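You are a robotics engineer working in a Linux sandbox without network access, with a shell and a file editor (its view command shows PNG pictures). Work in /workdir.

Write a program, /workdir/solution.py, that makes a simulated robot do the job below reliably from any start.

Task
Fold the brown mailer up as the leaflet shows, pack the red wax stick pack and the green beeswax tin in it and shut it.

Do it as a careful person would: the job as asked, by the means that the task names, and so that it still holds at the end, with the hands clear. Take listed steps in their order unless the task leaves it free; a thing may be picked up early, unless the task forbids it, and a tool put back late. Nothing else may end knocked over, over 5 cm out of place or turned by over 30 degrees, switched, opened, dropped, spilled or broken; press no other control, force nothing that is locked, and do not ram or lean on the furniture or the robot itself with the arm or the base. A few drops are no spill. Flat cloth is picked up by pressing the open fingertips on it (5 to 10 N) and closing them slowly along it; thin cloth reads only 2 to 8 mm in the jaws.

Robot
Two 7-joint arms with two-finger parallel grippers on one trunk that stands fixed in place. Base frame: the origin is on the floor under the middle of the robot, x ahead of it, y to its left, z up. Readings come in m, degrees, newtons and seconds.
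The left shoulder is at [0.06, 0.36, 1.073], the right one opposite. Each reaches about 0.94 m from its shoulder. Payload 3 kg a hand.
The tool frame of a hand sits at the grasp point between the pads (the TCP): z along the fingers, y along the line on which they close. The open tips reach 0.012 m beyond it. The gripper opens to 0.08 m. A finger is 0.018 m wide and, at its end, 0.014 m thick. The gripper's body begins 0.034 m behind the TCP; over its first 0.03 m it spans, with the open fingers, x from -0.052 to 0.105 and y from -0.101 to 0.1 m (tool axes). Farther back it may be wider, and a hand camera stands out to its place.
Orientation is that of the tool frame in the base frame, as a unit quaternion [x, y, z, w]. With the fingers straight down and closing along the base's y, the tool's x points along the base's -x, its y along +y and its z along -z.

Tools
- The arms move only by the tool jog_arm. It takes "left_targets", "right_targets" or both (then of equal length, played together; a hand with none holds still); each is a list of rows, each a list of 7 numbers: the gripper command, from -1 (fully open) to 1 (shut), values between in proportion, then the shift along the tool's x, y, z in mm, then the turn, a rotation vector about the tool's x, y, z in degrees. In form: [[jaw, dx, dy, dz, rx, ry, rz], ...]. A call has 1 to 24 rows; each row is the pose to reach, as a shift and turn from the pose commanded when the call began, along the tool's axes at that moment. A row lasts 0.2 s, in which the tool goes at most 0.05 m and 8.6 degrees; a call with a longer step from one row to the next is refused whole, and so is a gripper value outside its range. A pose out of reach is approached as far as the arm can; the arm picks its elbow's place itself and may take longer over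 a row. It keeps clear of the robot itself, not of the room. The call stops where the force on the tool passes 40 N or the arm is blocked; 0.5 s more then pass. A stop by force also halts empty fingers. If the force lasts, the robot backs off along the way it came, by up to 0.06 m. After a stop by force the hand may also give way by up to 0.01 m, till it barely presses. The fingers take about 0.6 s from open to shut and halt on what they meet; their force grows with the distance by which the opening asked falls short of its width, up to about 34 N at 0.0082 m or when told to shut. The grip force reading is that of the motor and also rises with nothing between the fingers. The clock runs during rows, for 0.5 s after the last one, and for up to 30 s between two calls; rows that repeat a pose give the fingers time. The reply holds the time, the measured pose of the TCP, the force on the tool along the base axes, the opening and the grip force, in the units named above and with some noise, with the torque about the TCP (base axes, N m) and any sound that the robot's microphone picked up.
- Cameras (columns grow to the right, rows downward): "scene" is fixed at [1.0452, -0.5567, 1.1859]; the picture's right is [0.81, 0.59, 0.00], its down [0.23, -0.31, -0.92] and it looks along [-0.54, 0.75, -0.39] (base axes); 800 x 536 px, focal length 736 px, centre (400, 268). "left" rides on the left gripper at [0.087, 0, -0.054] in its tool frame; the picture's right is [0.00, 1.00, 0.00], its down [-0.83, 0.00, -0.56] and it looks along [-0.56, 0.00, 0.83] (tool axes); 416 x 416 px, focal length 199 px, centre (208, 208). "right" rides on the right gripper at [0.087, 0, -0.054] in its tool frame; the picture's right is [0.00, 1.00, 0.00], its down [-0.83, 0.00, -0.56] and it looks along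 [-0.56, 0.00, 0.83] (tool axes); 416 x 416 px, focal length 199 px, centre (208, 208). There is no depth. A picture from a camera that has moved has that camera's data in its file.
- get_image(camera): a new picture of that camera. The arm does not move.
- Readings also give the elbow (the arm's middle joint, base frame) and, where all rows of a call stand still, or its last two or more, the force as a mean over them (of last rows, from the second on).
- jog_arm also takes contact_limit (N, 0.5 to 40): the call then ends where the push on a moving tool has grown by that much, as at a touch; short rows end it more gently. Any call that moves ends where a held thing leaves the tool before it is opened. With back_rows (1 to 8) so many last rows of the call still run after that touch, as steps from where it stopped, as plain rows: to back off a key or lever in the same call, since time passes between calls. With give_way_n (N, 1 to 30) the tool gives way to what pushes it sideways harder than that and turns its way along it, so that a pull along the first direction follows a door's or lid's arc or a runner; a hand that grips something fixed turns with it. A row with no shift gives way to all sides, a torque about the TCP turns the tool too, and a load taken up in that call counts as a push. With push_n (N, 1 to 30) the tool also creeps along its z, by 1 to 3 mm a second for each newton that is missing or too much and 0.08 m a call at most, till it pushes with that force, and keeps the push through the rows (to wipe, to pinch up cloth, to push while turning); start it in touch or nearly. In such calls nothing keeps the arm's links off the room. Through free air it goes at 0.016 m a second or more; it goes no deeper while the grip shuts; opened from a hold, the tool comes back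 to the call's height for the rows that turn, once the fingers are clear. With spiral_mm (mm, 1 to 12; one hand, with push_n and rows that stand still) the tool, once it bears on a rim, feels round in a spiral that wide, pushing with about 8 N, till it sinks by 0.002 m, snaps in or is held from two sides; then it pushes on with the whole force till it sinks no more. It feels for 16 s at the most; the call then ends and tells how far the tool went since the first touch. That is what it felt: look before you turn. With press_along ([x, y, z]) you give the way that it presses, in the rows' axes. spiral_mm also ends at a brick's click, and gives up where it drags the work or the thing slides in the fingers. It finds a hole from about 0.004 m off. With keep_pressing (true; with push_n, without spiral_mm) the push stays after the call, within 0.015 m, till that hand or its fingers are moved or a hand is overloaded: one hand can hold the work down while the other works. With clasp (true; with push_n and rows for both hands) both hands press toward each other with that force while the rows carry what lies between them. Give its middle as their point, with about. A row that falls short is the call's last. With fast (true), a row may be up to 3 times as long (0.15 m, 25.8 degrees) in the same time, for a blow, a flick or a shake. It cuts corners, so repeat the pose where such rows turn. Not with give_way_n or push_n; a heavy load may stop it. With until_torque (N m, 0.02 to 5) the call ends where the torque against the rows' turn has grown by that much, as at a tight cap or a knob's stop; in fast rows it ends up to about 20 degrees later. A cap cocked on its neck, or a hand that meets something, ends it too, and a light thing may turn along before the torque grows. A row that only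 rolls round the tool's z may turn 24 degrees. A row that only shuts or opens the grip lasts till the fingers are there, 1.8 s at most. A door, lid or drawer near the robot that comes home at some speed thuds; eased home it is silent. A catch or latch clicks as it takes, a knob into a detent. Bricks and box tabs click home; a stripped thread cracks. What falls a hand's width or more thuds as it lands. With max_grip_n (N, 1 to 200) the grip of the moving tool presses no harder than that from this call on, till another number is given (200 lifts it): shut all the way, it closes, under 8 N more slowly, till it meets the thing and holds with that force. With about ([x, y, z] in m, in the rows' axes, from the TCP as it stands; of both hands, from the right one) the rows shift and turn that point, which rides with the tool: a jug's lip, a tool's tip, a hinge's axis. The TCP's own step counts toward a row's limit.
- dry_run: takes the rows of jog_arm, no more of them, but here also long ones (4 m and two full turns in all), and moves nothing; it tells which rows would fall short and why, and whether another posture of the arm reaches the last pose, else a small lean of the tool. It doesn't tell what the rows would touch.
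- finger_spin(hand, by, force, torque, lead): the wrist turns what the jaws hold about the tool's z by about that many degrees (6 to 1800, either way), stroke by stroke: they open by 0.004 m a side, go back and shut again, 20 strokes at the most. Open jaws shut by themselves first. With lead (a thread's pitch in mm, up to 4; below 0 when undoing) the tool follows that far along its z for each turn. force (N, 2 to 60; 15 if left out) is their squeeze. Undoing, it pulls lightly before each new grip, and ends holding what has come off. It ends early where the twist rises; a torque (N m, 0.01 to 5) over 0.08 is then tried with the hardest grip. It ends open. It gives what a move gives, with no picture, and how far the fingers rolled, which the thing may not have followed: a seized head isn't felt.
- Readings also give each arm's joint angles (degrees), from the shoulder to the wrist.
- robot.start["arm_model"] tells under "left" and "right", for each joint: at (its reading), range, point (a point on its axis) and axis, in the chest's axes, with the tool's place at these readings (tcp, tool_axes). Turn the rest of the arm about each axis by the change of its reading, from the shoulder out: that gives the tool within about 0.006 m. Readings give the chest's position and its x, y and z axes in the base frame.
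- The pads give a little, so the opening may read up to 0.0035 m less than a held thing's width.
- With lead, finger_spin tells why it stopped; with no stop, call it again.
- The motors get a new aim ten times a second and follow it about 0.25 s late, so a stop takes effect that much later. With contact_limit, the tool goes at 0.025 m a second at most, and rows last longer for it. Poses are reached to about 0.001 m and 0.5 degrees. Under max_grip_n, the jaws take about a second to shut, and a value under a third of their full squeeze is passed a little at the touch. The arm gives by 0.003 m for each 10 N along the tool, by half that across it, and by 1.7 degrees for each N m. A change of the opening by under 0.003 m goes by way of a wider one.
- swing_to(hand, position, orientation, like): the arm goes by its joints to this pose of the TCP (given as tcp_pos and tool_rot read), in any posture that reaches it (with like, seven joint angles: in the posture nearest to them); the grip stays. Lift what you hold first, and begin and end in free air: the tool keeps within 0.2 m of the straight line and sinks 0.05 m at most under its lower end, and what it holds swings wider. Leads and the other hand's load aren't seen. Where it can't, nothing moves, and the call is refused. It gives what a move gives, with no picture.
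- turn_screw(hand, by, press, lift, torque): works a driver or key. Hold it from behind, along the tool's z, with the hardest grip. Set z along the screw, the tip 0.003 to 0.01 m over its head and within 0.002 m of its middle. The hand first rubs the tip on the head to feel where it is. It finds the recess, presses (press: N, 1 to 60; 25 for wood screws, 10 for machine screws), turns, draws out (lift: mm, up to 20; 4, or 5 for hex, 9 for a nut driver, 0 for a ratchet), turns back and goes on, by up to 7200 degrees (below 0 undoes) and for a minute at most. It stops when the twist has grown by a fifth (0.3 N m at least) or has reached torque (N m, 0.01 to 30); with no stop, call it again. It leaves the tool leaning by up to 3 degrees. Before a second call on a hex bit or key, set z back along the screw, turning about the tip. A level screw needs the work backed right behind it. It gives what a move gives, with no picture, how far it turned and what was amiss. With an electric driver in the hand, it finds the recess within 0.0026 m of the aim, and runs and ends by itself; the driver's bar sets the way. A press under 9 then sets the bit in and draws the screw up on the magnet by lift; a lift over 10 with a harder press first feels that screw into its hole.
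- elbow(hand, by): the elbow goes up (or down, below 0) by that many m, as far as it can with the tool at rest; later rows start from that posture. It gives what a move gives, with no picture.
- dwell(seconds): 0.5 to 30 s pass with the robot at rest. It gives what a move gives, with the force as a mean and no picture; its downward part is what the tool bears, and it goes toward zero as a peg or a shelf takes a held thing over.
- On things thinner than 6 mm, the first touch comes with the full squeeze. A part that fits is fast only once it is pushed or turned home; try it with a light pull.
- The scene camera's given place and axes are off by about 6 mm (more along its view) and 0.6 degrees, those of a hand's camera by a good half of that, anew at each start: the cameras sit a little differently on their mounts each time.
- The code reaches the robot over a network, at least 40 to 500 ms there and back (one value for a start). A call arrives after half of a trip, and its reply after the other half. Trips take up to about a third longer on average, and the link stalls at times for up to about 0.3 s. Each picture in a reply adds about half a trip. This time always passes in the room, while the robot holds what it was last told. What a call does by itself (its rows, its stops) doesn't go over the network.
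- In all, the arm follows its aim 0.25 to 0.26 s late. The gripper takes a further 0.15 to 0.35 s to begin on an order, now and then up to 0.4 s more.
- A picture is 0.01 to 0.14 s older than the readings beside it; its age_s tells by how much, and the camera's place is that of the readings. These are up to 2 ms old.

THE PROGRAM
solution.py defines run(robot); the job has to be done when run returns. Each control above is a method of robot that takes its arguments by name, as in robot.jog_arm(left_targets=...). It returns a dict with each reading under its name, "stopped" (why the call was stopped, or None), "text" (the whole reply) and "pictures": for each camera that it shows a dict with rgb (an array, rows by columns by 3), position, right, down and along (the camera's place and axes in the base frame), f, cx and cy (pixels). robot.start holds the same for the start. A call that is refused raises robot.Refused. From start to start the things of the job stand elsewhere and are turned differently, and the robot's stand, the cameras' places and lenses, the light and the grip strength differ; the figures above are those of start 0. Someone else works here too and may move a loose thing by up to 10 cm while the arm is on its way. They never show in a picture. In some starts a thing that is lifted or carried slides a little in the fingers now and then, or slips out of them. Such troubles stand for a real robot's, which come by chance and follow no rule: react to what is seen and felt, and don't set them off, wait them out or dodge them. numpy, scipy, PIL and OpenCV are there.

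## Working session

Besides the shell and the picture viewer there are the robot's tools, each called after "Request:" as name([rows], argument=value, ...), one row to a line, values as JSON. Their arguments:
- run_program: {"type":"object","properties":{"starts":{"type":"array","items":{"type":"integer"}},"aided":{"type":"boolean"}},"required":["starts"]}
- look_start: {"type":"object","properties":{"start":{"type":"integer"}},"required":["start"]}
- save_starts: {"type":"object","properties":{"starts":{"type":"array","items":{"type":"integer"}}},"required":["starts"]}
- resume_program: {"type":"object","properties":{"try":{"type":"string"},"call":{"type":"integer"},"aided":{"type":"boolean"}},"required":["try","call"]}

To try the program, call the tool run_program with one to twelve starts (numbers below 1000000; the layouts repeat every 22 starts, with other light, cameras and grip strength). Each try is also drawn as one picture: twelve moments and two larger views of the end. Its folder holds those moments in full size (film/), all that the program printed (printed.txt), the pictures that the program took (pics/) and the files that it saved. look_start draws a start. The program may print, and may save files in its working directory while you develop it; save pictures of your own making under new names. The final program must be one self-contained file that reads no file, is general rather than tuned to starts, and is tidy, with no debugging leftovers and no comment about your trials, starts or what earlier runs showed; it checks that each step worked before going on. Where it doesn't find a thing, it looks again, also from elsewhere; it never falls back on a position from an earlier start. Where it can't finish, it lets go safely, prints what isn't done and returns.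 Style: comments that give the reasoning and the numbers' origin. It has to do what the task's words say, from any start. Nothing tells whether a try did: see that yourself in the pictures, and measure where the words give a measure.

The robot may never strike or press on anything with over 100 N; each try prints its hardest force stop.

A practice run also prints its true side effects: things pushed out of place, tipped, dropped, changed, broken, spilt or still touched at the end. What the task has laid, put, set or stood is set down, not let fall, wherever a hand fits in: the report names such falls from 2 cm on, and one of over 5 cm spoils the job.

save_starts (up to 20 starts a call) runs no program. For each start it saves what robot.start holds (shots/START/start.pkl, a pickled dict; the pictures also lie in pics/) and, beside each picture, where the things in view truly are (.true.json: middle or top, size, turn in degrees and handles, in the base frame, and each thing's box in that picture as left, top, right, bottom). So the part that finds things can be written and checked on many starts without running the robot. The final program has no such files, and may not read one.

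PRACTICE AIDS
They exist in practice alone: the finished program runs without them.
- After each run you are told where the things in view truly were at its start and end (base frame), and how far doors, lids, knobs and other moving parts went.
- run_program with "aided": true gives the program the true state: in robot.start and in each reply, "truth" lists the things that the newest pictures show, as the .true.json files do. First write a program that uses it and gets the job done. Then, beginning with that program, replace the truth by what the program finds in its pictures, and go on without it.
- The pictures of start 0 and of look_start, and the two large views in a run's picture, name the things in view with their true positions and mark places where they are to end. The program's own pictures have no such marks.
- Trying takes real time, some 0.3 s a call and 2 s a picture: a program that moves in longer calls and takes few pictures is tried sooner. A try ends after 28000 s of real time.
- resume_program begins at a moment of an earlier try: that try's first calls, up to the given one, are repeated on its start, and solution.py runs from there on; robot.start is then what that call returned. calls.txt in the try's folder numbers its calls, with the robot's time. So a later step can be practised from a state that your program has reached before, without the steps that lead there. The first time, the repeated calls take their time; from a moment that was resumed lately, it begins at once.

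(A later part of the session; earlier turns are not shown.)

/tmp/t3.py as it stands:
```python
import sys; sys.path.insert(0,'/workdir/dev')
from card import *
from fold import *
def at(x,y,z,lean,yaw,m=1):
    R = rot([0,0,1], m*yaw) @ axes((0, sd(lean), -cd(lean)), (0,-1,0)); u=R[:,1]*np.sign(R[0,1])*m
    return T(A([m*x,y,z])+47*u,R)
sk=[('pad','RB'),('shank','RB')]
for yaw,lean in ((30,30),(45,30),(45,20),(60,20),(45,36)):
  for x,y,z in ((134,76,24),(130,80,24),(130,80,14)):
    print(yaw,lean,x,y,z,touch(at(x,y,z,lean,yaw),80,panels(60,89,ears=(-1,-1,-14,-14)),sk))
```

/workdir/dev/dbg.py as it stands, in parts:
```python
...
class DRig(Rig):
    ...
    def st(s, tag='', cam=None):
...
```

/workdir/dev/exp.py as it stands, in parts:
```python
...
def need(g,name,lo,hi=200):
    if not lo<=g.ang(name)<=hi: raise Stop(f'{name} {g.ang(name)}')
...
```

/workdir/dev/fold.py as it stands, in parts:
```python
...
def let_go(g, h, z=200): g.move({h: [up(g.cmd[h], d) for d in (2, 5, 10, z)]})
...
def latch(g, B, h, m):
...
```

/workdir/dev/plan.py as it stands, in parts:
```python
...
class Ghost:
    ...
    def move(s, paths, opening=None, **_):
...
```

```bash
cd /workdir; cat dev/fold.py
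```

```text
from plan import *
CARD = 3.0
def other(h): return HANDS[h == 'left']
def fingers(B, p, lean=0, cam=-1, edge=0, off=0):
    """Hand that closes along X, leans toward +Y by lean, has its camera toward cam*Y; the tip's edge on side edge*Y, off mm along X, is at p."""
    R = axes((0, -sd(lean), -cd(lean)), (0, cam, 0))
    return B @ T(A(p, float) - R[:, 0] * 9 * edge * cam - A([off, 0, 0]), R)
def sideways(B, side): return B @ T(R=rot([0, 0, 1], -90 * side))
def on_wall(hinge, out, r, a):
    """(y, z) of the outer face of a panel hinged at y=hinge that lay toward out*Y, r from the hinge, folded by a."""
    return hinge + out * (r * cd(a) + 1.5 * sd(a)), 1.5 + r * sd(a) - 1.5 * cd(a)
def up(M, z): return T((0, 0, z)) @ M
def toggle(g, P, edge, way, arc, away, far=6):
    """edge: the tip against the panel's end on the table; way: along the panel; arc(d): the path with the tip d beyond edge."""
    at = lambda z, back: T((0, 0, z) - back * way) @ edge
    for _ in range(3):
        g.move({P: at(7, far)}, step=20); g.move({P: at(3, far)}, step=1.5)
        if far > 6: g.move({P: at(3, 5)}, step=6)
        g.settle({P: at(0.7, 3.5)})
        g.press(P, 11, way, 2.3, 8); d = (g.cmd[P] - edge)[:3, 3] @ way; g.st(f'squeeze {d:.1f}')
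        d = d + 2 if g.real else 4.5; path = arc(d)
        g.move({P: path[:3]}, step=2); g.move({P: path[3:]}, step=8, hold=1); g.st('toggled', P)
        if np.linalg.norm(g.force(P)) > 2: return d
        g.move({P: away}, step=15)
    raise Stop('a panel would not rise')
def front_wall(g, B, H):
    P = other(H)
    hold = lambda z, y=16: fingers(B, (0, y, z), 20, 1, 1)
    def push(r, a, lean, x=0): return fingers(B, (x, *on_wall(-51.5, -1, r, a)), -lean, -1, 1)
    x = 45 if P == 'right' else -45
    g.enter({P: fingers(B, (0, -140, 150), 0, -1, 1), H: hold(150, 60)})
    g.move({H: [hold(40), hold(9)], P: [fingers(B, (0, -125, 40), 0, -1, 1), fingers(B, (0, -118, 7), 0, -1, 1)]}, opening={H: 60, P: 40})
    g.move({H: hold(1)}, step=1.2, hold=2)
    g.press(H, 20); g.move({H: T(-2.6 * B[:3, 1]) @ g.cmd[H]}, step=1, hold=1); g.press(H, 23); g.st('press')
    r = 60 - toggle(g, P, fingers(B, (0, -111.5, 0), 0, -1, 1), B[:3, 1], lambda d: [push(60 - d, a, 0) for a in (2, 5, 10, 20, 30, 38)], [push(75, 40, 0), push(75, 10, 0)])
    g.move({P: [push(r, 45, 0), push(r + 1, 51, 0), push(r + 3, 51, 0), push(62, 49, 0), push(70, 40, 5), push(70, 15, 20, x), push(64, 11, 20, x)]}, step=12); g.st('let go')
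    g.move({P: [push(r, a, l, x) for r, a, l in ((57, 13, 20), (54, 22, 20), (52, 35, 22), (50, 50, 26), (47, 65, 28))]}, step=6)
    g.move({P: [push(45, a, 28, x) for a in (80, 95, 110, 125, 134)]}, step=10, hold=6); g.st('134')
    g.move({P: [push(45, a, 28, x) for a in (120, 105, 90, 75, 58)]}, step=12)
    g.move({P: [push(70, 52, 20, x), fingers(B, (0, -120, 130), -10)], H: [hold(20), hold(130, 110)]}); g.st('free', 'scene')
def back_start(g, B, H):
    P = other(H)
    hold = lambda z: fingers(B, (0, 106, z), 28, 1, 1)
    def lift(r, a, lean): return fingers(B, (0, *on_wall(51.5, -1, r, a)), -lean, 1, 1)
    g.enter({P: fingers(B, (0, -120, 150), 0, 1), H: hold(130)})
    g.move({H: [hold(40), hold(9)], P: [fingers(B, (0, -100, 70), 0, 1, 1), fingers(B, (0, -100, 10), 0, 1, 1)]}, opening={H: 60, P: 40})
    g.move({H: hold(1)}, step=1.2, hold=1)
    g.press(H, 20); g.move({H: T(-2.6 * B[:3, 1]) @ g.cmd[H]}, step=1, hold=1); g.press(H, 23); g.st('press')
    r = 104.5 - toggle(g, P, fingers(B, (0, -53, 0), 0, 1, 1), B[:3, 1], lambda d: [lift(104.5 - d, a, l) for a, l in ((1.5, 0), (3, 0), (6, 0), (12, 0), (20, 0), (30, 4))], [lift(150, 25, 0), lift(152, 4, 0)], 46)
    g.move({P: [lift(r + d, a, l) for d, a, l in ((0, 40, 8), (0, 50, 12), (1, 60, 16), (1, 68, 18), (1, 78, 20))]}, step=10); g.dwell(4); g.st('75', 'scene')
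    g.move({P: [lift(r + 3, 60, 20), lift(r + 5, 45, 20), lift(125, 38, 15)]}, step=12); g.st('free', 'scene')
    g.move({H: [hold(15), fingers(B, (0, 160, 90), 15, 1, 1), fingers(B, (0, 170, 220), 0, 1, 1)], P: [lift(160, 38, 10), fingers(B, (0, -120, 170), 0, 1), fingers(B, (0, -120, 220), 0, 1)]}, step=25); g.st('off', 'scene')
def side_hold(B, m, a, z=0):
    y, zz = on_wall(51.5, -1, 87, a)
    return fingers(sideways(B, m), (-m * (y + 42), 185, zz + 3 + z), 20, 1, 1)
def behind_tuck(B, a, lean, cam, out=0):
    """The finger's face, 22 mm above its tip, at the tuck flap's edge."""
    return fingers(B, (0, 51.5 + 214.5 * cd(a) + out - 22 * sd(lean), 214.5 * sd(a) - 22 * cd(lean)), lean, cam, -1)
def behind(B, r, a, lean, cam=1): return fingers(B, (0, *on_wall(51.5, 1, r, a)), lean, cam, -1)
def back_more(g, B, H, m, cam):
    P = other(H); hold = lambda *a: side_hold(B, m, *a)
    g.enter({P: hold(50, 140), H: fingers(B, (0, 200, 240), 0, cam)})
    g.move({P: hold(50, 10), H: g.cmd[H]}, opening={P: 56, H: 0})
    g.move({P: [hold(a) for a in (45, 35, 25, 15, 5)]}, step=8); g.move({P: hold(0, -2)}, step=1.2, hold=2)
    g.press(P, 24); g.st('side', 'left')
    g.move({H: [up(behind_tuck(B, 33, 5, cam, 24), 60), behind_tuck(B, 33, 10, cam, 20)]}, step=30)
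    g.move({H: [behind_tuck(B, a, l, cam) for a, l in ((35, 24), (45, 25), (55, 25), (65, 20), (78, 15), (90, 12))] + [behind(B, 190, a, l, cam) for a, l in ((102, 8), (115, 2), (133, -4))]}, step=18); g.dwell(3); g.st('126', 'scene')
    g.move({H: [behind(B, 195, a, l, cam) for a, l in ((110, 6), (92, 16), (75, 25), (58, 30))] + [fingers(B, (0, 205, 235), 0, cam)]}, step=30); g.st('free', 'scene')
def back_wall(g, B, H):
    push = lambda *a: behind(B, *a)
    g.enter({H: fingers(B, (0, 205, 235), 0, 1)})
    g.move({H: [fingers(B, (0, 207, 125), 0, 1), fingers(B, (0, 170, 82), 24, 1), fingers(B, (0, 125, 47), 45, 1)]}, step=25); g.st('behind', 'scene')
    g.move({H: [push(50, a, l) for a, l in ((80, 45), (95, 36), (110, 25), (128, 18))]}, step=10); g.move({H: push(50, 141, 12)}, step=3, hold=1); g.st('141')
    g.press(H, 19, B[:3, :3] @ (0, -sd(146), cd(146)), 2, 4, 1.5); g.dwell(5); g.st('152', 'scene')
    g.move({H: [push(50, a, l) for a, l in ((140, 14), (130, 18), (110, 28), (90, 40), (75, 45))]}, step=8, hold=2); g.st('rel', 'scene')
    g.move({H: [fingers(B, (0, 120, 80), 35, 1), fingers(B, (0, 150, 160), 15, 1), fingers(B, (0, 150, 270), 0, 1)]})
def let_go(g, h, z=200): g.move({h: [up(g.cmd[h], d) for d in (2, 5, 10, z)]})
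def drag(g, B, B2, h, m, a=62):
    def at(F, r):
        return F @ T((25, -51.5 - r * cd(a), 1.5 + r * sd(a)), axes((0, cd(a), -sd(a)), (m, 0, 0)))
    g.enter({h: up(at(B, 80), 60)})
    g.move({h: [at(B, 80), at(B, 40)]}, opening=36, step=25)
    g.move({h: g.cmd[h]}, opening=0, max_grip_n=20); g.st('pinched')
    g.move({h: [up(at(B, 40), 1), up(at(B2, 40), 1), at(B2, 40)]}, step=8, turn=3, hold=1); g.st('dragged', 'scene')
    g.move({h: g.cmd[h]}, opening=36)
    g.move({h: [at(B2, 80), up(at(B2, 80), 60)]}, step=25)
def flap_hold(B, m, z=0): return fingers(sideways(B, m), (0, 168, CARD + z), 20, 1, 1)
def hold_flap(g, B, h, m):
    g.move({h: flap_hold(B, m, 7)}, opening=64); g.move({h: flap_hold(B, m, -2)}, step=1.2, hold=2); g.press(h, 25)
def front_more(g, B, P, m):
    def push(r, a, lean): return fingers(B, (m * 20, *on_wall(-51.5, -1, r, a)), -lean, -1, 1)
    g.enter({other(P): flap_hold(B, -m, 130), P: fingers(B, (m * 20, -140, 130), 0, -1, 1)})
    hold_flap(g, B, other(P), -m)
    g.move({P: [push(85, 30, 20), push(52, 35, 24)] + [push(45, a, 28) for a in (50, 65, 80, 95, 110, 128)]}, step=12, opening=40); g.move({P: push(45, 141, 28)}, step=3, hold=1)
    g.press(P, 20, B[:3, :3] @ (0, sd(146), cd(146)), 2, 4, 1.5); g.dwell(5); g.st('152', P)
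    g.move({P: [push(45, a, 28) for a in (140, 130, 115, 100, 85, 66)]}, step=8); g.st('rel', P)
    g.move({P: fingers(B, (m * 60, -120, 110), -10)})
def one_finger(B, m, p, lean=0, yaw=0, k=1):
    """Open hand on side m, camera to the front (yaw 0) or outward (90); p (mirrored for m < 0) is the middle of the inner/front (k=1) or outer/back fingertip."""
    R = rot([0, 0, 1], m * yaw) @ axes((0, sd(lean), -cd(lean)), (0, -1, 0))
    return B @ T((A(p, float) + 47 * k * A([cd(yaw), sd(yaw), 0])) * (m, 1, 1), R)
def on_ear(B, m, end, e):
    if end > 0: r, z, lean, yaw = np.interp(e, (55, 100, 140), (46, 41, 38)), 18, 28, np.clip(85 - 1.1 * e, 0, 85)
    else: r, z, lean, yaw = np.interp(e, (55, 100, 140), (44, 38, 36)), 19, np.interp(e, (100, 160), (28, 5)), 90
    n = A([sd(e), end * cd(e)]); depth = 7 * abs(n @ (cd(yaw), sd(yaw))) + 9 * cd(lean) * abs(n @ (-sd(yaw), cd(yaw)))
    return one_finger(B, m, (*((85, end * 51.5) + r * A([cd(e), -end * sd(e)]) + n * (1.5 + depth)), z), lean, yaw, end)
def ears(g, B, P, m, hold=False):
    g.enter({P: one_finger(B, m, (185, 60, 120), 15, 85), **({other(P): flap_hold(B, -m, 130)} if hold else {})})
    if hold: hold_flap(g, B, other(P), -m)
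    for end in (1, -1):
        at = lambda e: on_ear(B, m, end, e)
        g.move({P: [one_finger(B, m, (x, end * y, z), lean, 88, end) for x, y, z, lean in ((165, 100, 70, 24), (145, 108, 30, 28), (125, 106, 19, 28))]}, opening=80, step=30)
        g.st('at ear', 'scene')
        g.move({P: [at(e) for e in (*range(-10, 160, 15), 165)]}, step=10); g.dwell(2); g.st('165', ['scene',P])
        g.move({P: [at(e) for e in (150, 135, 120, 105, 90)]}, step=8)
        g.move({P: [one_finger(B, m, (125, end * 12, 30), 28, 45 - 45 * end, end), one_finger(B, m, (175, -20, 85), 15, 45 - 45 * end, end)]}, step=25); g.st('free', 'scene')
def upright(g, B, P, m):
    at = lambda r, a: fingers(B, (m * 35, *on_wall(-51.5, -1, r, a)), -15, -1, 1)
    g.enter({P: fingers(B, (m * 60, -95, 110), -15)})
    g.move({P: at(50, 62)}, opening=40); g.move({P: [at(48, 80), at(46, 96)]}, step=4, hold=2); g.move({P: at(46, 82)}, step=3); g.st('front up', 'scene')
    g.move({P: [fingers(B, (m * 35, -80, 90), -15), fingers(B, (0, -20, 250))]})
def upright2(g, B, P, m):
    at = lambda y, z: fingers(B, (m * 25, y, z), -8, -1, -1)
    g.enter({P: at(20, 235)})
    g.move({P: [at(135, 235), at(135, 185)]})
    g.move({P: [at(85, 195), at(33, 195)]}, step=12, hold=2); g.move({P: at(66, 195)}, step=6); g.st('back up', 'scene')
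    g.move({P: [at(75, 240), fingers(B, (m * 200, 0, 240))]})
ROLL = 44
def side(B, m, x, z, lean, y=-22):
    """Hand on side m that closes along X and leans outward, the middle between its tips at (m*x, y, z)."""
    return B @ T((m * x, y, z), axes((-m * sd(lean), 0, -cd(lean)), (0, -1, 0)))
def on_flap(B, m, outer, bend, r, lean):
    """The inner fingertip on the inner wall's outer face, r from its hinge."""
    a = outer + 2 * bend
    p = A([88.3, 1.5]) + sum(l * A([cd(t), sd(t)]) for l, t in ((61.1, outer), (6.7, outer + bend), (r, a)))
    n = A([sd(a), -cd(a)]); u = A([cd(lean), -sd(lean)])
    return side(B, m, *(p + n * (1.5 + 7 * abs(n @ u)) + u * (ROLL / 2 + 7)), lean)
def astride(B, m, z, lean, opening=ROLL, x=91):
    """The outer finger's inner corner on the upright outer wall."""
    return side(B, m, x - opening / 2 * cd(lean), z + opening / 2 * sd(lean), lean)
def lift_side(g, B, P, m, rise):
    H = other(P)
    edge = lambda x, z: side(B, m, x + ROLL / 2 + 14, z, 0)
    g.enter({P: edge(220, 140)})
    g.move({P: edge(223, 30), }, opening=ROLL)
    if g.real: g.move({H: T(2.6 * m * B[:3, 0]) @ g.cmd[H]}, step=1)
    arc = lambda d, angles=(2, 5, 10, 20, 32, 45): [edge(149.4 + 6.7 * cd(a / 2) + (57.9 - d) * cd(a) + .8 * sd(a), 1.5 + 6.7 * sd(a / 2) + (57.9 - d) * sd(a) - .8 * cd(a)) for a in angles]
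    d = toggle(g, P, edge(214, 0), -m * B[:3, 0], arc, [edge(215, 50), edge(225, 30)])
    g.move({P: arc(d, (58, 70))}, step=8, hold=1); g.st('70', P)
    g.move({P: [edge(182, 62), edge(205, 55), edge(222, 30), edge(219, 4)]}, step=15); g.st('let go', P)
    tip = lambda x, z, lean: side(B, m, x + (ROLL / 2 + 14) * cd(lean), z - (ROLL / 2 + 14) * sd(lean), lean)
    g.move({P: [tip(213, 4, 0), tip(207, 13, 5), tip(195, 24, 12), tip(178, 33, 18), tip(163, 41, 22)]}, step=8); g.st('pass 2', P)
    g.move({P: [tip(x, z + k * rise, l) for x, z, k, l in ((151, 54, .4, 25), (136, 73, .8, 28), (116, 85, 1, 30))]}, step=10); g.st('half', P)
    g.move({P: [tip(90, 87 + .8 * rise, 30)]}, step=10); g.st('3/4', P)
    g.move({P: [tip(62, 80 + .3 * rise, 30), astride(B, m, 42, 30)]}, step=8); g.st('level', P)
    g.move({H: [up(g.cmd[H], 6), T(-50 * m * B[:3, 0]) @ up(g.cmd[H], 50)]}, step=25)
    g.move({P: [astride(B, m, 34, 20), astride(B, m, 26, 8), astride(B, m, 25, 0)]}, step=4, turn=3); g.st('down', P)
def bear_down(g, h, newtons):
    """Press down, shifting sideways so that no side force builds up."""
    F = g.force(h); g.move({h: T(np.r_[F[:2] / 2.6, -min(3, (newtons - F[2]) / 3)]) @ g.cmd[h]}, step=1.5, hold=2)
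def latch(g, B, h, m):
    st = lambda t: g.st(f'{t} {g.width(h):.1f} f{g.last[h + "_finger_force"]}', h)
    g.move({h: g.cmd[h]}, opening=8.8, hold=5, max_grip_n=200); st('shut')
    g.move({h: astride(B, m, 19, 0)}, step=2, hold=2)
    for n in (16, 21, 25, 28, 30, 30):
        bear_down(g, h, n); st('down')
        if (inv(B) @ g.pose(h))[2, 3] < 18.4: break
    g.move({h: astride(B, m, 21, 0)}, step=3, hold=1); st('eased')
    g.move({h: g.cmd[h]}, opening=30, hold=2); g.st('open', h)
    g.move({h: up(g.cmd[h], 65)}, step=25); g.st('off', [h, 'scene'])
def hold_wall(g, B, h, m):
    at = lambda z: side(B, m, 85 + 47, z, 0)
    g.move({h: at(87)}, opening=80); g.move({h: at(70)}, step=8); g.move({h: at(63)}, step=1.2, hold=1); g.press(h, 25); g.st('wall held', h)
def over(p, yaw, z, off=0):
    """Hand that points down at p, its camera toward yaw, shifted by off toward the camera."""
    R = axes((0, 0, -1), (cd(yaw), sd(yaw), 0)); return T(A([*p[:2], 740 + z]) + off * R[:, 0], R)
def pick(g, h, p, yaw, off):
    g.enter({h: over(p, yaw, 120, off)})
    g.move({h: over(p, yaw, 30, off)}, opening=80); g.move({h: over(p, yaw, 6, off)}, step=8, hold=1)
    g.move({h: g.cmd[h]}, opening=0, max_grip_n=20); g.st(f'gripped {g.width(h)}', h)
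    g.move({h: [over(p, yaw, 15, off), over(p, yaw, 130, off)]}, step=25); g.st(f'lifted {g.width(h)}', h)
def put(g, B, h, x, y, z, lean, opening):
    m = np.sign(x); at = lambda dz: side(B, m, abs(x), z + dz, -lean, y)
    g.enter({h: at(110)})
    g.move({h: at(70)}, step=25); g.move({h: at(0)}, step=8, hold=1); g.st('down', h)
    g.move({h: g.cmd[h]}, opening=opening, hold=2); g.st('released', h)
    g.move({h: [at(70), at(110)]}, step=20); g.st('up', h)
def hold_front(g, B, h, m):
    at = lambda z: fingers(B, (m * 25, -51.5, z))
    g.move({h: at(68)}, opening=80); g.move({h: at(60)}, step=1.2, hold=1); g.press(h, 25); g.st('front held', h)
def on_wing(B, m, w):
    r, z, lean, yaw = 36, 112, 62, np.interp(w, (0, 90, 165), (-15, 0, 28))
    R = rot([0, 0, 1], -m * yaw) @ axes((-m * sd(lean), 0, -cd(lean)), (0, 0, 1)); n = A([m * sd(w), cd(w), 0])
    corners = A([R[:, 0] * a + R[:, 1] * b for a in (-9, 9) for b in (-14, 14)]); weight = np.exp(-corners @ n / 2)
    corner = weight @ corners / weight.sum(); corner[2] = 0
    p = A([m * (77 + r * cd(w)), 51.5 - r * sd(w), z]) - corner
    return B @ T(p + n * (1.5 - (corners @ n).min() + corner @ n), R)
def wing(g, B, P, m):
    H = other(P); at = lambda w: on_wing(B, m, w); out = lambda M, x, y, z=0: T(B[:3, :3] @ (m * x, y, z)) @ M
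    g.enter({P: out(at(0), 45, 15, 50), H: fingers(B, (-m * 25, -60, 150))})
    hold_front(g, B, H, -m)
    g.move({P: [out(at(0), 30, 12), out(at(0), 0, 8)]}, opening=0, step=20); g.st('at wing', 'scene')
    g.move({P: [at(w) for w in range(0, 50, 15)]}, step=5); g.st('45', 'scene')
    g.move({P: [at(w) for w in range(60, 110, 15)]}, step=8); g.st('105', 'scene')
    g.move({P: [at(w) for w in (120, 135, 150, 165, 172)]}, step=8); g.dwell(3); g.st('170', 'scene')
    g.move({P: [at(w) for w in (160, 145, 130, 115, 100, 85)]}, step=10)
    g.move({P: out(at(85), 50, 0, 50)}); g.st('free', 'scene')
    let_go(g, H, 110)
def roles(B):
    return HANDS if B[1, 0] > -sd(85) and B[0, 0] > 0 else HANDS[::-1]
```

```bash
cd /workdir; cat dev/exp.py; cat dev/dbg.py; cat dev/card.py; cat dev/S; cat dev/M; cat dev/virt.py; cat dev/v2.py; cat dev/viz.py; cat dev/t3.py; ls runs | tail -5; nproc
```

```text
from dbg import *
from fold import *
def fresh(g):
    g.look('scene'); g.B=g.box(); return g.B
def need(g,name,lo,hi=200):
    if not lo<=g.ang(name)<=hi: raise Stop(f'{name} {g.ang(name)}')
def walls(g):
    B=fresh(g)
    perform(g, front_wall, [(B, h) for h in roles(B)]); B=fresh(g)
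    perform(g, back_start, [(B, h) for h in roles(B)]); B=fresh(g); need(g,'back wall',20)
def walls2(g):
    B=fresh(g)
    args = perform(g, back_more, [(B, h, m * (1 if h == 'left' else -1), cam) for cam in (1,-1) for m in (1, -1) for h in roles(B)])
    perform(g, back_wall, [args[:2]]); let_go(g, other(args[1])); B=fresh(g); g.st('CHECKPOINT walls'); need(g,'back wall',75)
def place(g):
    B=fresh(g); B2=T((566,-55,740),rot([0,0,1],-90))
    perform(g, drag, [(B,B2,h,m,g.ang('front wall')) for h in HANDS[::-1] for m in (1,-1)]); B=fresh(g); g.st('CHECKPOINT dragged')
def ears1(g):
    B=fresh(g); perform(g, ears, [(B,'right',1)]); let_go(g,'left',130); B=fresh(g); g.st('CHECKPOINT ears')
    need(g,'right back ear',70); need(g,'right front ear',70)
def ears2(g):
    B=fresh(g); perform(g, ears, [(B,'left',-1,True)]); g.st('CHECKPOINT ears2'); need(g,'left back ear',70); need(g,'left front ear',70)
def side1(g):
    B=fresh(g); perform(g, upright, [(B,'left',-1)]); perform(g, upright2, [(B,'left',-1)])
    perform(g, lift_side, [(B,'left',-1)]); g.st('CHECKPOINT rolled'); finish(g,B,'left',-1)
def sideA(g):
    B=fresh(g); perform(g, lift_side, [(B,'left',-1,13)]); need(g,'left outer wall',80); finish(g,B,'left',-1); need(g,'left wall top',70)
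def sideB(g):
    g.move({'right':T(6*g.cmd['right'][:3,1]*np.sign(g.cmd['right'][0,1]))@g.cmd['right']},step=3); let_go(g,'right',130); B=fresh(g); hold_wall(g,B,'left',-1); B=fresh(g)
    perform(g, lift_side, [(B,'right',1,3)]); need(g,'right outer wall',80); latch(g,B,'right',1)
def finA(g):
    B=fresh(g); g.open['left']=ROLL; g.move({'left':up(g.cmd['left'],3)},step=2); finish(g,B,'left',-1); need(g,'left wall top',70)
def closeups(g):
    B=fresh(g); h='right'; out=[]
    def step(g):
        g.enter({h: fingers(B,(80,60,120),0,-1)})
        for x,y in ((85,55),(150,10),(210,55),(90,-10)):
            g.move({h: fingers(B,(x,y,12),0,-1)},opening=80,hold=2)
            if g.real: out.append(g.look(h))
    perform(g,step,[()]); pickle.dump((B,out),open('close.pkl','wb'))
def outward(g):
    B=fresh(g); h='left'
    def step(g):
        g.enter({h: fingers(B,(-100,-30,200),0,-1)})
        g.move({h: [fingers(B,(-20,-30,110),0,-1),fingers(B,(-20,-30,45),0,-1)]},opening=40); g.move({h: fingers(B,(-20,-38,45),0,-1)},step=3)
        for i in range(8):
            g.move({h: fingers(B,(-20,-39.5-i*.8,45),0,-1)},step=1,hold=1); g.st('out',h)
            if g.real and g.ang('front wall')<89.8: break
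        g.move({h: [fingers(B,(-20,-32,45),0,-1),fingers(B,(-20,-32,130),0,-1)]},step=20); g.st('out',h)
    perform(g,step,[()])
def goods(g):
    g.move({'right':T((0,-150,60))@g.cmd['right']})
    for name,yaws,off,place in (('red wax stick pack',(0,180),8,(-34,-6,17,10,52)),('green beeswax tin',range(0,360,60),0,(21,-6,22.5,0,61))):
        g.look('left'); B=fresh(g); t=g.things[name]; p=A(t['centre'])*1000
        perform(g,pick,[('left',p,t['yaw']+y,off) for y in yaws]); B=fresh(g)
        perform(g,put,[(B,'left',*place)]); t=g.things[name]; log(name,(inv(B)@A([*A(t['centre'])*1000,1]))[:3],t['yaw'],t['tilt'])
    g.st('CHECKPOINT goods','scene')
def wings(g):
    for P,m in (('right',1),('left',-1)):
        B=fresh(g); perform(g,wing,[(B,P,m)]); need(g,('left','right')[m>0]+' lid wing',60)
    g.st('CHECKPOINT wings','scene')
def run(robot):
    g=DRig(robot)
    for f in (goods,wings): f(g)
import os, pickle, builtins
from plan import *
np.set_printoptions(precision=2, suppress=True, linewidth=200)
_log = open('log.txt', 'w', buffering=1) if 'runs' in os.getcwd() else None
def log(*a): builtins.print(*a, file=_log)
AB = {'lid': 'lid', 'front wall': 'F', 'back wall': 'B', 'tuck flap': 'T'}
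class DRig(Rig):
    strict = True
    def __init__(s, robot):
        s.things = {}; s.n = 0; s.B = np.eye(4); super().__init__(robot); s.n = 0; s.note = log
        if 'arm_model' in robot.start: pickle.dump({k: v for k, v in robot.start.items() if k in ('arm_model', 'chest position', 'chest axes')}, open('/workdir/dev/model.pkl', 'wb'))
        st = robot.start if 'arm_model' in robot.start else pickle.load(open('/workdir/dev/model.pkl', 'rb'))
        s.arm = {h: Arm(st, h) for h in HANDS}
    def take(s, rep):
        s.n += 1
        for t in rep.get('truth') or []:
            s.things[t['name']] = dict(t, t=rep.get('t'))
        l = s.things.get('mailer leaflet')
        if l: s.L = T([l['centre'][0] * 1000, l['centre'][1] * 1000, 740], rot([0, 0, 1], l['yaw']))
        note = [l for l in rep['text'].split('\n') if l.strip() and not l.startswith(('t:', 'left_', 'right_', 'left j', 'right j', 'chest', 'stops so', 'stopped in'))] if 'arm_model' not in rep and not rep.get('pictures') else []
        if note: log(f'  [{s.n}] note:', ' / '.join(note)[:200])
        if rep.get('stopped'): log(f'  [{s.n}] STOP', rep['stopped'].replace('the force on the tool passed its limit','limit').replace('(the readings are from after the stop); the commanded pose is now the measured one','')[:150])
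        return super().take(rep)
    def move(s, *a, **k):
        ok = super().move(*a, **k)
        if not ok and not s.last['stopped']: log(f'  [{s.n}] SHORT', [np.round(s.last[h + '_joint angles']) for h in HANDS])
        if not ok and s.strict: s.st('failed', 'scene'); raise Stop('failed')
        return ok
    def box(s):
        m = s.things['brown mailer']; return T([m['centre'][0] * 1000, m['centre'][1] * 1000, 740], rot([0, 0, 1], m['yaw'])) @ T((0, -51.5 * (1 - cd(m['tilt'])) - 1.5 * sd(m['tilt']), 0))
    def ang(s, n): return s.things.get('brown mailer ' + n, {}).get('now', float('nan'))
    def st(s, tag='', cam=None):
        for c in ([cam] if isinstance(cam, str) else cam or []): s.look(c)
        ab = lambda n: AB.get(n[13:]) or ''.join(w[0] for w in n.split()[2:])
        o = [f"{h[0]}({','.join(f'{v:.1f}' if abs(v)<9.9 else f'{v:.0f}' for v in (inv(s.B) @ s.pose(h))[:3, 3])}|{','.join(f'{v:.0f}' for v in s.B[:3, :3].T @ s.force(h)+0.0)})" for h in HANDS]
        a = ' '.join(f"{ab(n)}={t['now']:.0f}{'' if t['t'] == s.last['t'] else '?'}" for n, t in sorted(s.things.items()) if abs(t.get('now', 0)) > 1.5)
        m = s.things.get('brown mailer'); b = ''
        if m:
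            c = (inv(s.B) @ A([*(A(m['centre']) * 1000), 1]))[:3]; dy = m['yaw'] - np.degrees(np.arctan2(s.B[1, 0], s.B[0, 0]))
            b = f"box({c[0]:.0f},{c[1]:.0f},{c[2]:.0f}) {dy:.0f} t{m['tilt']}{'' if m['t'] == s.last['t'] else '?'}"
        for n in ('left', 'right'):
            try: o_, t_, i_ = [s.ang(f'{n} {w}') for w in ('outer wall', 'wall top', 'inner wall')]
            except KeyError: continue
            if o_ > 80 and t_ > 30 and t_ < 120: b += ' tab %.2f,%.2f' % tuple(A([88.3, 1.5]) + sum(l * A([cd(t), sd(t)]) for l, t in ((61.1, o_), (6.5, o_ + t_), (62.2, o_ + t_ + i_))))
        log(f"[{s.n}] {s.last['t']:.0f}s {tag}", *o, a, b)
from plan import *
def hinge(parent, at, out, angle):
    """Frame of a panel: origin on its hinge, y across the panel, z toward its inner face."""
    return parent @ T((*at, 0), rot([0, 0, 1], out)) @ T(R=rot([1, 0, 0], angle))
def box(w, l, w2=None): return [(-w, 0), (w, 0), (w2 or w, l), (-(w2 or w), l)]
def panels(front=0, back=0, lid=0, tuck=0, ears=(0, 0, 0, 0), sides=((0, 0, 0), (0, 0, 0)), wings=(0, 0)):
    """ears: left front, right front, left back, right back."""
    base = T((0, 0, 1.5)); P = {'base': (base @ T((0, -51.5, 0)), box(88.3, 103))}
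    F = hinge(base, (0, -51.5), 180, front); K = hinge(base, (0, 51.5), 0, back); L = hinge(K, (0, 60.8), 0, lid)
    P.update(front=(F, box(85, 60)), back=(K, box(85, 60.8)), lid=(L, box(77, 99.7)))
    P['tuck'] = hinge(L, (0, 99.7), 0, tuck), [(-71.5, 0), (71.5, 0), (71.5, 32), (65, 47.5), (49.5, 54), (-49.5, 54), (-65, 47.5), (-71.5, 32)]
    for i, m in enumerate((-1, 1)):
        n = 'LR'[i]
        for name, W, s, e in ((n + 'F', F, -m, ears[i]), (n + 'B', K, m, ears[2 + i])):
            P[name] = hinge(W, (85 * s, 0), -90 * s, e), [(-s * r, d) for r, d in ((3.5, 0), (59, 0), (59, 22), (43.5, 47), (3.5, 47))]
        P[n + 'wing'] = hinge(L, (77 * m, 0), -90 * m, wings[i]), [(-m * r, d) for r, d in ((3, 0), (93, 0), (78, 38), (63, 51), (53, 51), (32, 43), (10, 28))]
        O = hinge(base, (88.3 * m, 0), -90 * m, sides[i][0]); U = hinge(O, (0, 61.1), 0, sides[i][1])
        P.update({n + 'outer': (O, box(53, 61.1)), n + 'top': (U, box(50, 6.7)), n + 'inner': (hinge(U, (0, 6.7), 0, sides[i][2]), box(48, 58, 45.5))})
    return P
def cloud(opening):
    def block(x0, x1, y0, y1, d0, d1, lo=None):
        g = np.stack(np.meshgrid(*[np.linspace(0, 1, max(2, int(abs(b - a) / 5) + 1)) for a, b in ((x0, x1), (y0, y1), (d0, d1))], indexing='ij'), -1).reshape(-1, 3)
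        g = g[((g == 0) | (g == 1)).any(1)]; lo = lo or (x0, x1, y0, y1); t = g[:, 2]
        e = [a * (1 - t) + b * t for a, b in zip(lo, (x0, x1, y0, y1))]
        return np.c_[e[0] + (e[1] - e[0]) * g[:, 0], e[2] + (e[3] - e[2]) * g[:, 1], -(d0 + (d1 - d0) * t)]
    o = opening / 2; two = lambda p: np.vstack([p, p * (1, -1, 1)]); a = np.linspace(0, 360, 40)
    return dict(pad=two(block(-9, 9, o, o + 14, 0, 20)), shank=two(np.vstack([block(-10.5, 10.5, o + 16, o + 26, 20, 40, (-9, 9, o + 3, o + 14)), block(-10.5, 10.5, o + 16, o + 26, 40, 46)])),
                body=np.vstack([block(-28, 28, -101, 101, 46, 100, (-18, 18, -97, 97)), block(-28, 28, -101, 101, 100, 122)]), box=block(-52, -30, -16, 16, 56, 95),
                cam=np.vstack([block(76, 108, -15, 15, 62, 100), block(32, 80, -6, 6, 90, 112)]), wrist=np.vstack([np.c_[44 * cd(a), 44 * sd(a), a * 0 - d] for d in range(122, 300, 8)]))
def touch(M, opening, P, skip=()):
    """Smallest gaps between the hand (pose in the box frame) and the panels."""
    out = []
    for part, pts in cloud(opening).items():
        w = pts @ M[:3, :3].T + M[:3, 3]
        if part != 'pad': out.append((w[:, 2].min(), part, 'table'))
        for name, (F, poly) in P.items():
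            if (part, name) in skip: continue
            p = (w - F[:3, 3]) @ F[:3, :3]; a = A(poly, float); e = np.roll(a, -1, 0) - a
            n = np.c_[e[:, 1], -e[:, 0]] / np.linalg.norm(e, axis=1)[:, None]; n *= np.sign(((a - a.mean(0)) * n).sum(1))[:, None]
            d = (p[:, :2] @ n.T - (a * n).sum(1)).max(1); z = np.abs(p[:, 2]) - 1.5
            c = np.hypot(np.maximum(d, 0), np.maximum(z, 0)).min(); ins = d < 0
            if ins.any() and p[ins, 2].min() < 0 < p[ins, 2].max() and c < 3: c = -min(-d.min(), p[ins, 2].max() + 1.5, 1.5 - p[ins, 2].min())
            out.append((c, part, name))
    return ' '.join(f'{p}/{n} {c:.0f}' for c, p, n in sorted(out)[:3])
#!/bin/bash
# short log of newest run: S [lines] [width] [hand to drop]
cd /workdir/runs; n=$(ls | tail -1 | cut -d_ -f1)
for r in ${n}_*; do echo "== $r $(date +%T)"; tail -n ${1:-60} $r/log.txt | sed -E "s/ ${3:-x}\([^)]*\)//; s/\?//g; s/-0,/0,/g; s/ (B|F|[lr][fb]e|[lr](iw|ow|wt))=(89|90|91|92)//g; s/ tab 8[0-9.]*,0\.[0-9]*//g; s/; the commanded.*//" | cut -c1-${2:-200}; done
#!/usr/bin/env python3
# M run cols scale names... : mosaic of a run's pictures into pics/v.png ; name may be n (index among pics, negative ok)
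import sys,glob,cv2,numpy as np
run=sorted(glob.glob(f'/workdir/runs/{sys.argv[1]}*'))[-1]; cols=int(sys.argv[2]); sc=float(sys.argv[3]); fs=sorted(glob.glob(run+'/pics/*.png')); ims=[]
for n in sys.argv[4:]:
    crop=None
    if ':' in n: n,c=n.split(':'); crop=list(map(int,c.split(',')))
    f=fs[int(n)] if n.startswith('-') else (glob.glob(f'{run}/pics/{n}*.png')+glob.glob(f'{run}/film/{n[1:]}*.png'))[0]
    im=cv2.imread(f)
    if crop: im=im[crop[1]:crop[3],crop[0]:crop[2]]
    im=cv2.resize(im,None,fx=sc,fy=sc,interpolation=cv2.INTER_CUBIC if sc>1 else cv2.INTER_AREA); cv2.putText(im,f.split('/')[-1][:-4],(4,16),0,.55,(0,255,255),2); ims.append(im)
h=max(i.shape[0] for i in ims); w=max(i.shape[1] for i in ims); ims=[np.pad(i,((0,h-i.shape[0]),(0,w-i.shape[1]),(0,0))) for i in ims]
while len(ims)%cols: ims.append(ims[0]*0)
cv2.imwrite('/workdir/pics/v.png',np.vstack([np.hstack(ims[i:i+cols]) for i in range(0,len(ims),cols)]))
from lay import *
from plan import *
class VRig(Rig):
    """Kinematics only; reports clearances per tagged stretch."""
    def __init__(s, i):
        s.start, s.th, s.B = layout(i); s.arm = {h: Arm(s.start, h) for h in HANDS}
        s.q = {h: A(s.start[h + '_joint angles']) for h in HANDS}; s.cmd = {h: s.arm[h].fk(s.q[h])[0] for h in HANDS}
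        s.open = {h: 80 for h in HANDS}; s.rep = []; s.reset(); s.last = {'stopped': None}
        l = s.th.get('mailer leaflet'); s.L = T([l['centre'][0] * 1000, l['centre'][1] * 1000, 740], rot([0, 0, 1], l['yaw'])) if l else None
    def reset(s): s.w = dict(c=(999, ''), e=(0, ''), leaf=(999, ''), lim=(999, ''), tab=(999, ''))
    def note(s, *a):
        if len(a) == 4 and 'sw' in str(a[2]) or a[-2:-1] == ('none',): s.why = ' '.join(map(str, a))
    def press(s, *a, **k): return True
    def pose(s, h): return s.cmd[h]
    def joints(s, h): return s.q[h]
    def width(s, h): return s.open[h]
    def force(s, h): return A([0, 0, 0.])
    def swing(s, h, M, q):
        q0 = s.q[h]
        for t in np.linspace(0, 1, 12): s.q[h] = q0 * (1 - t) + q * t; s.check()
        s.cmd[h] = M; s.st('swing' + h[0])
    def check(s):
        b = {h: s.arm[h].balls(s.q[h], s.open[h]) for h in HANDS}; c, (m, n) = clearance(*b.values())
        s.w['c'] = min(s.w['c'], (c, PART[m] + '/' + PART[n]))
        for h in HANDS:
            mg = np.minimum(s.q[h] - s.arm[h].range[:, 0], s.arm[h].range[:, 1] - s.q[h]); s.w['lim'] = min(s.w['lim'], (mg.min(), h[0] + str(mg.argmin() + 1)))
            d = b[h][6:, 2] - b[h][6:, 3] - 740; s.w['tab'] = min(s.w['tab'], (d.min(), h[0] + PART[6 + d.argmin()]))
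            if s.L is not None:
                p = (b[h][:, :3] - s.L[:3, 3]) @ s.L[:3, :3]; o = p - (0, -60, 0); u = A([0, sd(22), cd(22)])
                near = np.outer(np.clip(o @ u, 0, 318), u); near[:, 0] = np.clip(p[:, 0], -210, 210)
                d = np.linalg.norm(o - near, axis=1) - b[h][:, 3]; s.w['leaf'] = min(s.w['leaf'], (d.min(), h[0] + PART[d.argmin()]))
    def move(s, paths, opening=None, **kw):
        paths = {h: ([w] if isinstance(w, np.ndarray) else list(w)) for h, w in paths.items()}
        if opening is not None:
            for h in paths: s.open[h] = opening.get(h, s.open[h]) if isinstance(opening, dict) else opening
        for i in range(max(map(len, paths.values()))):
            to = {h: w[min(i, len(w) - 1)] for h, w in paths.items()}; at = dict(s.cmd)
            n = int(max(max(gap(at[h], to[h])[0] / 40, gap(at[h], to[h])[1] / 10) for h in to)) + 1
            for k in range(n):
                for h in to:
                    s.q[h], e = s.arm[h].ik(s.q[h], lerp(at[h], to[h], (k + 1) / n)); s.w['e'] = max(s.w['e'], (e, h[0]))
                s.check()
            s.cmd.update(to)
        return True
    def dwell(s, seconds): pass
    def look(s, cam): pass
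    def st(s, tag='', cam=None): s.rep.append((tag, s.w)); s.reset()
    def summary(s):
        s.st('end'); o = []
        for k, f in (('c', min), ('leaf', min), ('tab', min), ('lim', min), ('e', max)):
            t, w = f(s.rep, key=lambda r: r[1][k]); o.append(f'{k} {w[k][0]:.0f} {w[k][1]}@{t}' if k != 'e' or w[k][0] > 1.5 else '')
        s.rep = []; return ' | '.join(o)
import sys,time
from virt import *
from fold import *
g=VRig(16); B=g.B; B2=T((566,-55,740),rot([0,0,1],-90)); g.force=lambda h:np.full(3,5.)
def P(*a):
    t=time.time(); r=perform(g,*a); print(g.why,'||',g.summary(),f'{time.time()-t:.1f}s'); return r
P(front_wall,[(B,'left')]); P(back_start,[(B,'left')]); a=P(back_more,[(B,'left',1,1),(B,'left',1,-1)]); P(back_wall,[a[:2]]); let_go(g,'right')
P(drag,[(B,B2,h,m,60) for h in HANDS[::-1] for m in (1,-1)]); B=B2
P(front_more,[(B,'right',1)]); P(ears,[(B,'right',1)]); let_go(g,'left',130); P(ears,[(B,'left',-1,True)]); P(upright,[(B,'left',-1)]); P(upright2,[(B,'left',-1)]); P(lift_side,[(B,'left',-1)])
from lib0 import *
def proj(p,X):
    d=X-A(p['position']); z=d@A(p['along'])
    return np.stack([p['cx']+p['f']*(d@A(p['right']))/z,p['cy']+p['f']*(d@A(p['down']))/z],-1),z
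def ortho(p,B,x0,x1,y0,y1,res,z=0.003):
    xs=np.arange(x0,x1,res); ys=np.arange(y1,y0,-res); X,Y=np.meshgrid(xs,ys)
    P=np.stack([X,Y,X*0+z],-1)@B[:3,:3].T+B[:3,3]; uv,zz=proj(p,P); uv[zz<0.01]=-10
    return cv2.remap(p['rgb'][...,::-1].copy(),uv[...,0].astype('f4')-.5,uv[...,1].astype('f4')-.5,cv2.INTER_CUBIC)
def truth(i):
    th={}
    for c in ['scene','left','right']:
        for t in json.load(open(f'/workdir/shots/{i}/pics/000_{c}.true.json'))['things']: th[t['name']]=t
    return th
def boxof(th):
    m=th['brown mailer']; return T([*m['centre'][:2],0.74],rot([0,0,1],m['yaw']))
from fold import *
from card import *
B=np.eye(4); S=((90,90,90),)*2
for w in (0,15,30,45,60,75,90,105,120,135,150,165,172):
    M=on_wing(B,1,w); print(w,M[:3,3].round(),touch(M,0,panels(90,90,0,0,(90,)*4,S,(0,w)),skip=[('pad','Rwing')]))
P=panels(90,90,0,0,(90,)*4,S)
for x,y,z,lean,o in ((-34,-6,17,10,52),(21,-6,22.5,0,61),(33,-6,20,15,61),(-25,-6,23,0,52)):
    print(x,touch(side(B,np.sign(x),abs(x),z,-lean,y),o,P))
062_start16
063_start16
064_start16
065_start16
066_start16
2
```

View /workdir/pics/all.png

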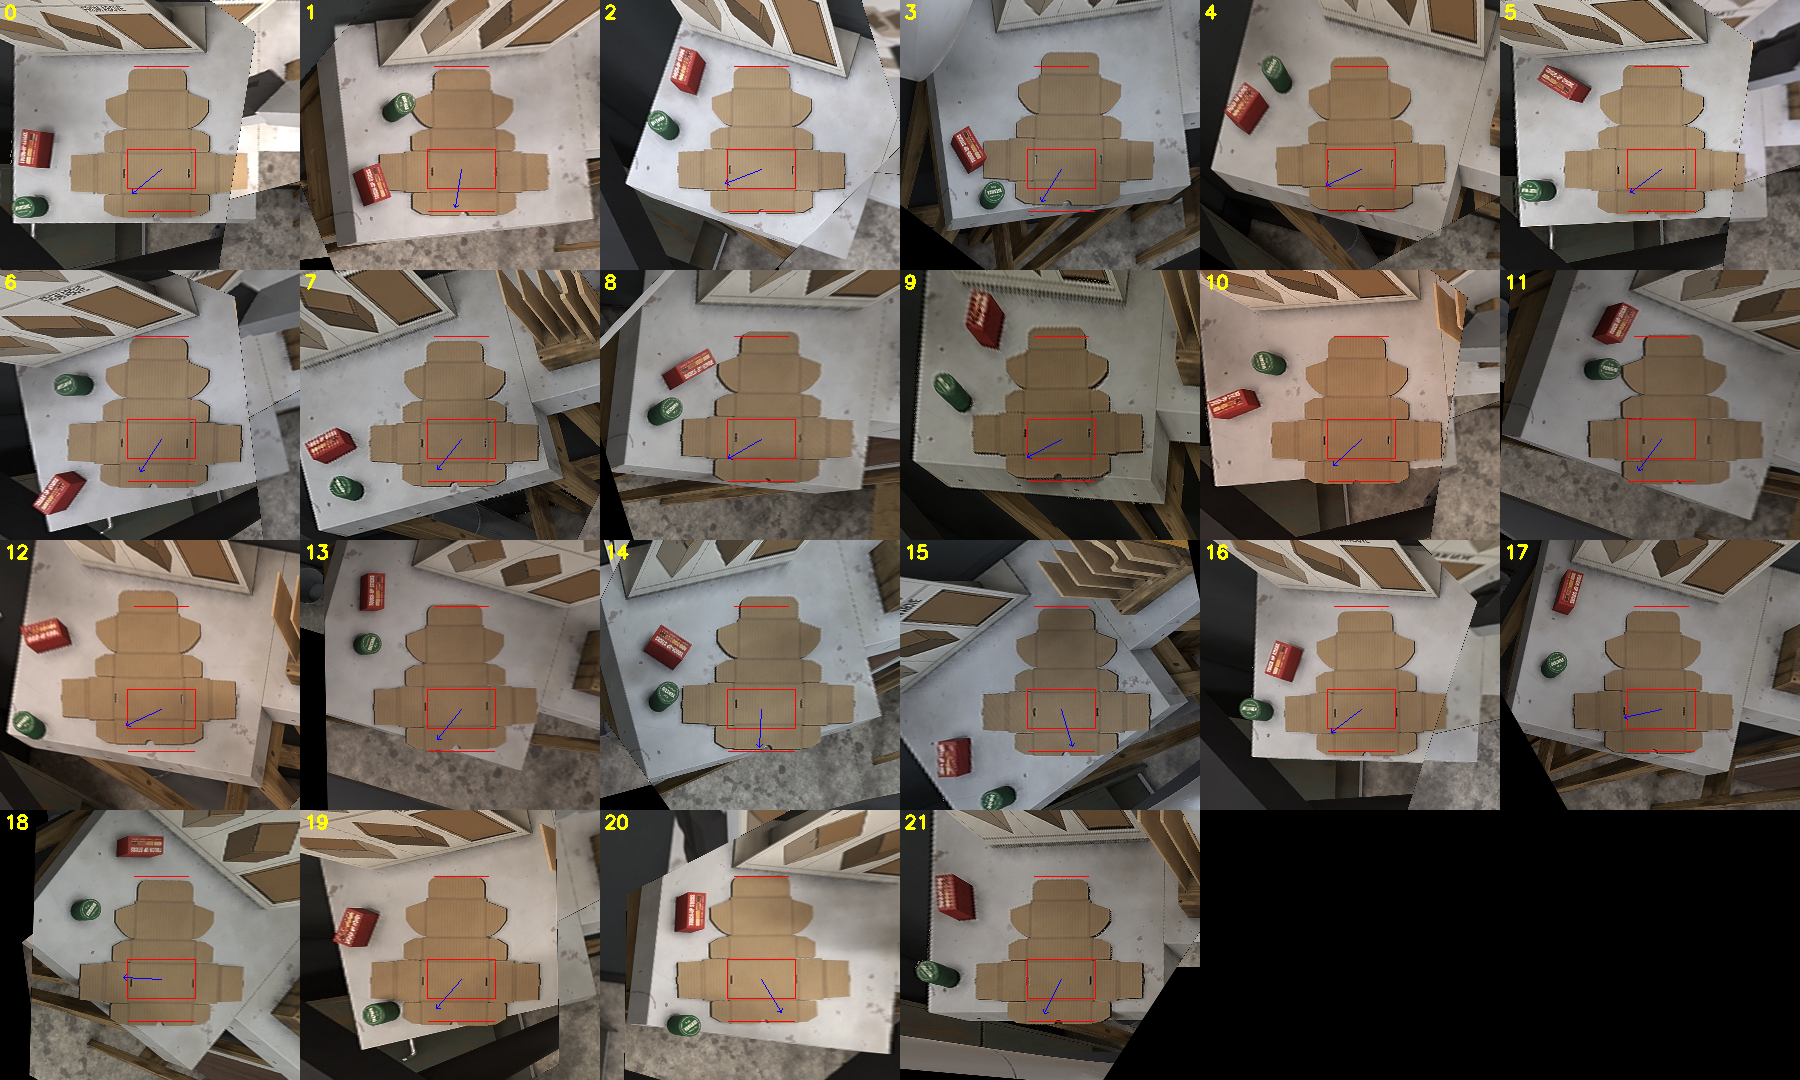

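```bash
cd /workdir; python3 - <<'E'
import re
s=open('dev/exp.py').read()
s=s.replace("need(g,'right outer wall',80); latch(g,B,'right',1)","need(g,'right outer wall',80); latch(g,B,'right',1); need(g,'right wall top',75); let_go(g,'left',80); g.st('CHECKPOINT formed','scene')")
s=s.replace("    g.move({'right':T((0,-150,60))@g.cmd['right']})\n","    g.move({'right':T((450,-330,1000),g.cmd['right'][:3,:3])})\n")
s=s.replace("for f in (goods,wings)","for f in (sideB,goods,wings)")
open('dev/exp.py','w').write(s)
E
tail -30 runs/065_start16/log.txt | cut -c1-220
```

```text
[10] 446s wall held l(-130,-22,62|-1,-6,23) r(62,-86,181|1,-1,-0) B=91? F=90? liw=89? low=90? lwt=91? rbe=95? rfe=97? box(-0,0,1) 0 t0? tab 81.05,0.29
lift_side 36 L 50 R 50 c 42 sw [40] ['right', 1, 3]
[20] 462s squeeze 2.7 l(-128,-21,63|-7,-3,25) r(252,-22,0.5|10,0,3) B=91 F=90 liw=89 low=90 lwt=91 rbe=95 rfe=97 box(1,1,1) 0 t0 tab 81.05,0.27
[23] 466s toggled l(-129,-21,62|-8,-3,24) r(233,-22,44|10,-2,8) B=91? F=90? liw=89 low=90? lwt=91? rbe=95? rfe=97? riw=38? rwt=8? box(-0,1,1) 0 t0? tab 81.16,0.26
[25] 468s 70 l(-129,-21,62|-7,-3,24) r(211,-22,57|4,-1,6) B=91? F=90? liw=89? low=90? lwt=91? rbe=95? rfe=97? riw=67? rwt=5? box(-0,1,1) 0 t0? tab 81.16,0.26
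[27] 471s let go l(-128,-21,62|-7,-3,24) r(255,-23,3.4|-1,-1,0) B=91? F=90? liw=89? low=90? lwt=91? rbe=95? rfe=97? riw=32? box(1,1,1) 0 t0? tab 81.16,0.26
[29] 474s pass 2 l(-128,-21,62|-6,-3,24) r(196,-22,28|3,-1,2) B=91? F=90? liw=89? low=90? lwt=91? rbe=95? rfe=97? riw=71? row=2? rwt=11? box(1,1,1) 0 t0? tab 81.16,0.26
[31] 476s half l(-128,-21,62|-6,-3,24) r(148,-22,69|2,0,-1) B=91 F=90? liw=89? low=90? lwt=91? rbe=95? rfe=97? riw=61? row=49? rwt=9? box(1,1,1) 0 t0? tab 81.05,0.26
[33] 478s 3/4 l(-128,-21,62|-6,-2,24) r(121,-22,71|2,-0,1) B=91? F=90? liw=89? low=90? lwt=91? rbe=95? rfe=97? riw=65? row=65? rwt=9? box(1,1,1) 0 t0? tab 81.05,0.26
[35] 481s level l(-128,-21,62|-5,-1,23) r(72,-22,53|2,1,1) B=91? F=90? liw=89? low=90? lwt=91? rbe=96? rfe=97? riw=90? row=90? rwt=10? box(1,1,1) 0 t0? tab 81.05,0.26
[38] 486s down l(-179,-21,103|-0,0,1) r(69,-21,25|-0,-0,1) B=91? F=90? liw=89? low=90? lwt=91? rbe=93? rfe=93? riw=129? row=88? rwt=8? box(-0,4,2) 0 t0? tab 81.03,0.40
[40] 490s shut 33.4 f18.1 l(-178,-21,103|-0,-0,0) r(69,-22,25|-0,-0,0) B=91? F=90? liw=89 low=90? lwt=91? rbe=90? rfe=90? riw=138? row=90? rwt=18? box(-11,4,27) 0 t15? tab 81.03,0.40
[43] 494s down 16.8 f17.5 l(-178,-22,103|-0,0,-1) r(69,-21,22|7,-2,16) B=91? F=90? liw=89? low=90? lwt=91? rbe=90? rfe=90? riw=130? row=90? rwt=38? box(-12,5,1) 0 t0? tab 81.03,0.40 tab 71.02,6.81
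[45] 495s down 11.5 f17.1 l(-178,-22,103|-0,-0,-1) r(71,-21,22|5,1,16) B=91? F=90? liw=89? low=90? lwt=91? rbe=90? rfe=90? riw=125? row=90? rwt=50? box(-12,5,2) 0 t0? tab 81.03,0.40 tab 78.18,4.68
[47] 498s down 10.1 f7.3 l(-178,-22,103|0,0,0) r(72,-21,21|3,-0,21) B=91? F=90? liw=89? low=90? lwt=91? rbe=90? rfe=90? riw=121? row=90? rwt=57? box(-12,5,3) 0 t1? tab 81.03,0.40 tab 80.64,3.90
[49] 500s down 9.7 f6.9 l(-178,-22,103|-1,-1,1) r(74,-21,20|3,-2,22) B=91? F=90? liw=89? low=90? lwt=91? rbe=90? rfe=90? riw=107? row=90? rwt=73? box(-12,5,5) 0 t2? tab 81.03,0.40 tab 82.31,2.33
  [50] note: heard: click
[51] 502s down 10.1 f8.0 l(-179,-22,103|0,-0,-0) r(74,-21,18|0,2,24) B=91? F=90? liw=89? low=90? lwt=91? rbe=90? rfe=90? riw=89? row=90? rwt=92? box(-12,5,6) -1 t3? tab 81.03,0.40 tab 82.34,0.24
[53] 504s eased 9.5 f5.0 l(-178,-21,103|0,1,-1) r(69,-21,20|1,1,-0) B=91? F=90? liw=89? low=90? lwt=91? rbe=90? rfe=90? riw=89? row=90? rwt=92? box(-15,4,3) 0 t0? tab 81.03,0.40 tab 82.34,0.25
[55] 506s open l(-178,-21,103|-0,0,1) r(69,-21,20|-1,0,-0) B=91? F=90? liw=89? low=90? lwt=91? rbe=90? rfe=90? riw=90? row=90? rwt=90? box(-15,4,1) 0 t0? tab 81.03,0.40 tab 81.03,0.49
[58] 508s off l(-178,-21,103|-1,-0,-0) r(68,-21,86|0,1,-0) B=91? F=90? liw=89? low=90? lwt=91? rbe=90? rfe=90? riw=90? row=90? rwt=90? box(-15,4,1) 0 t0? tab 81.14,0.40 tab 81.03,0.49
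```

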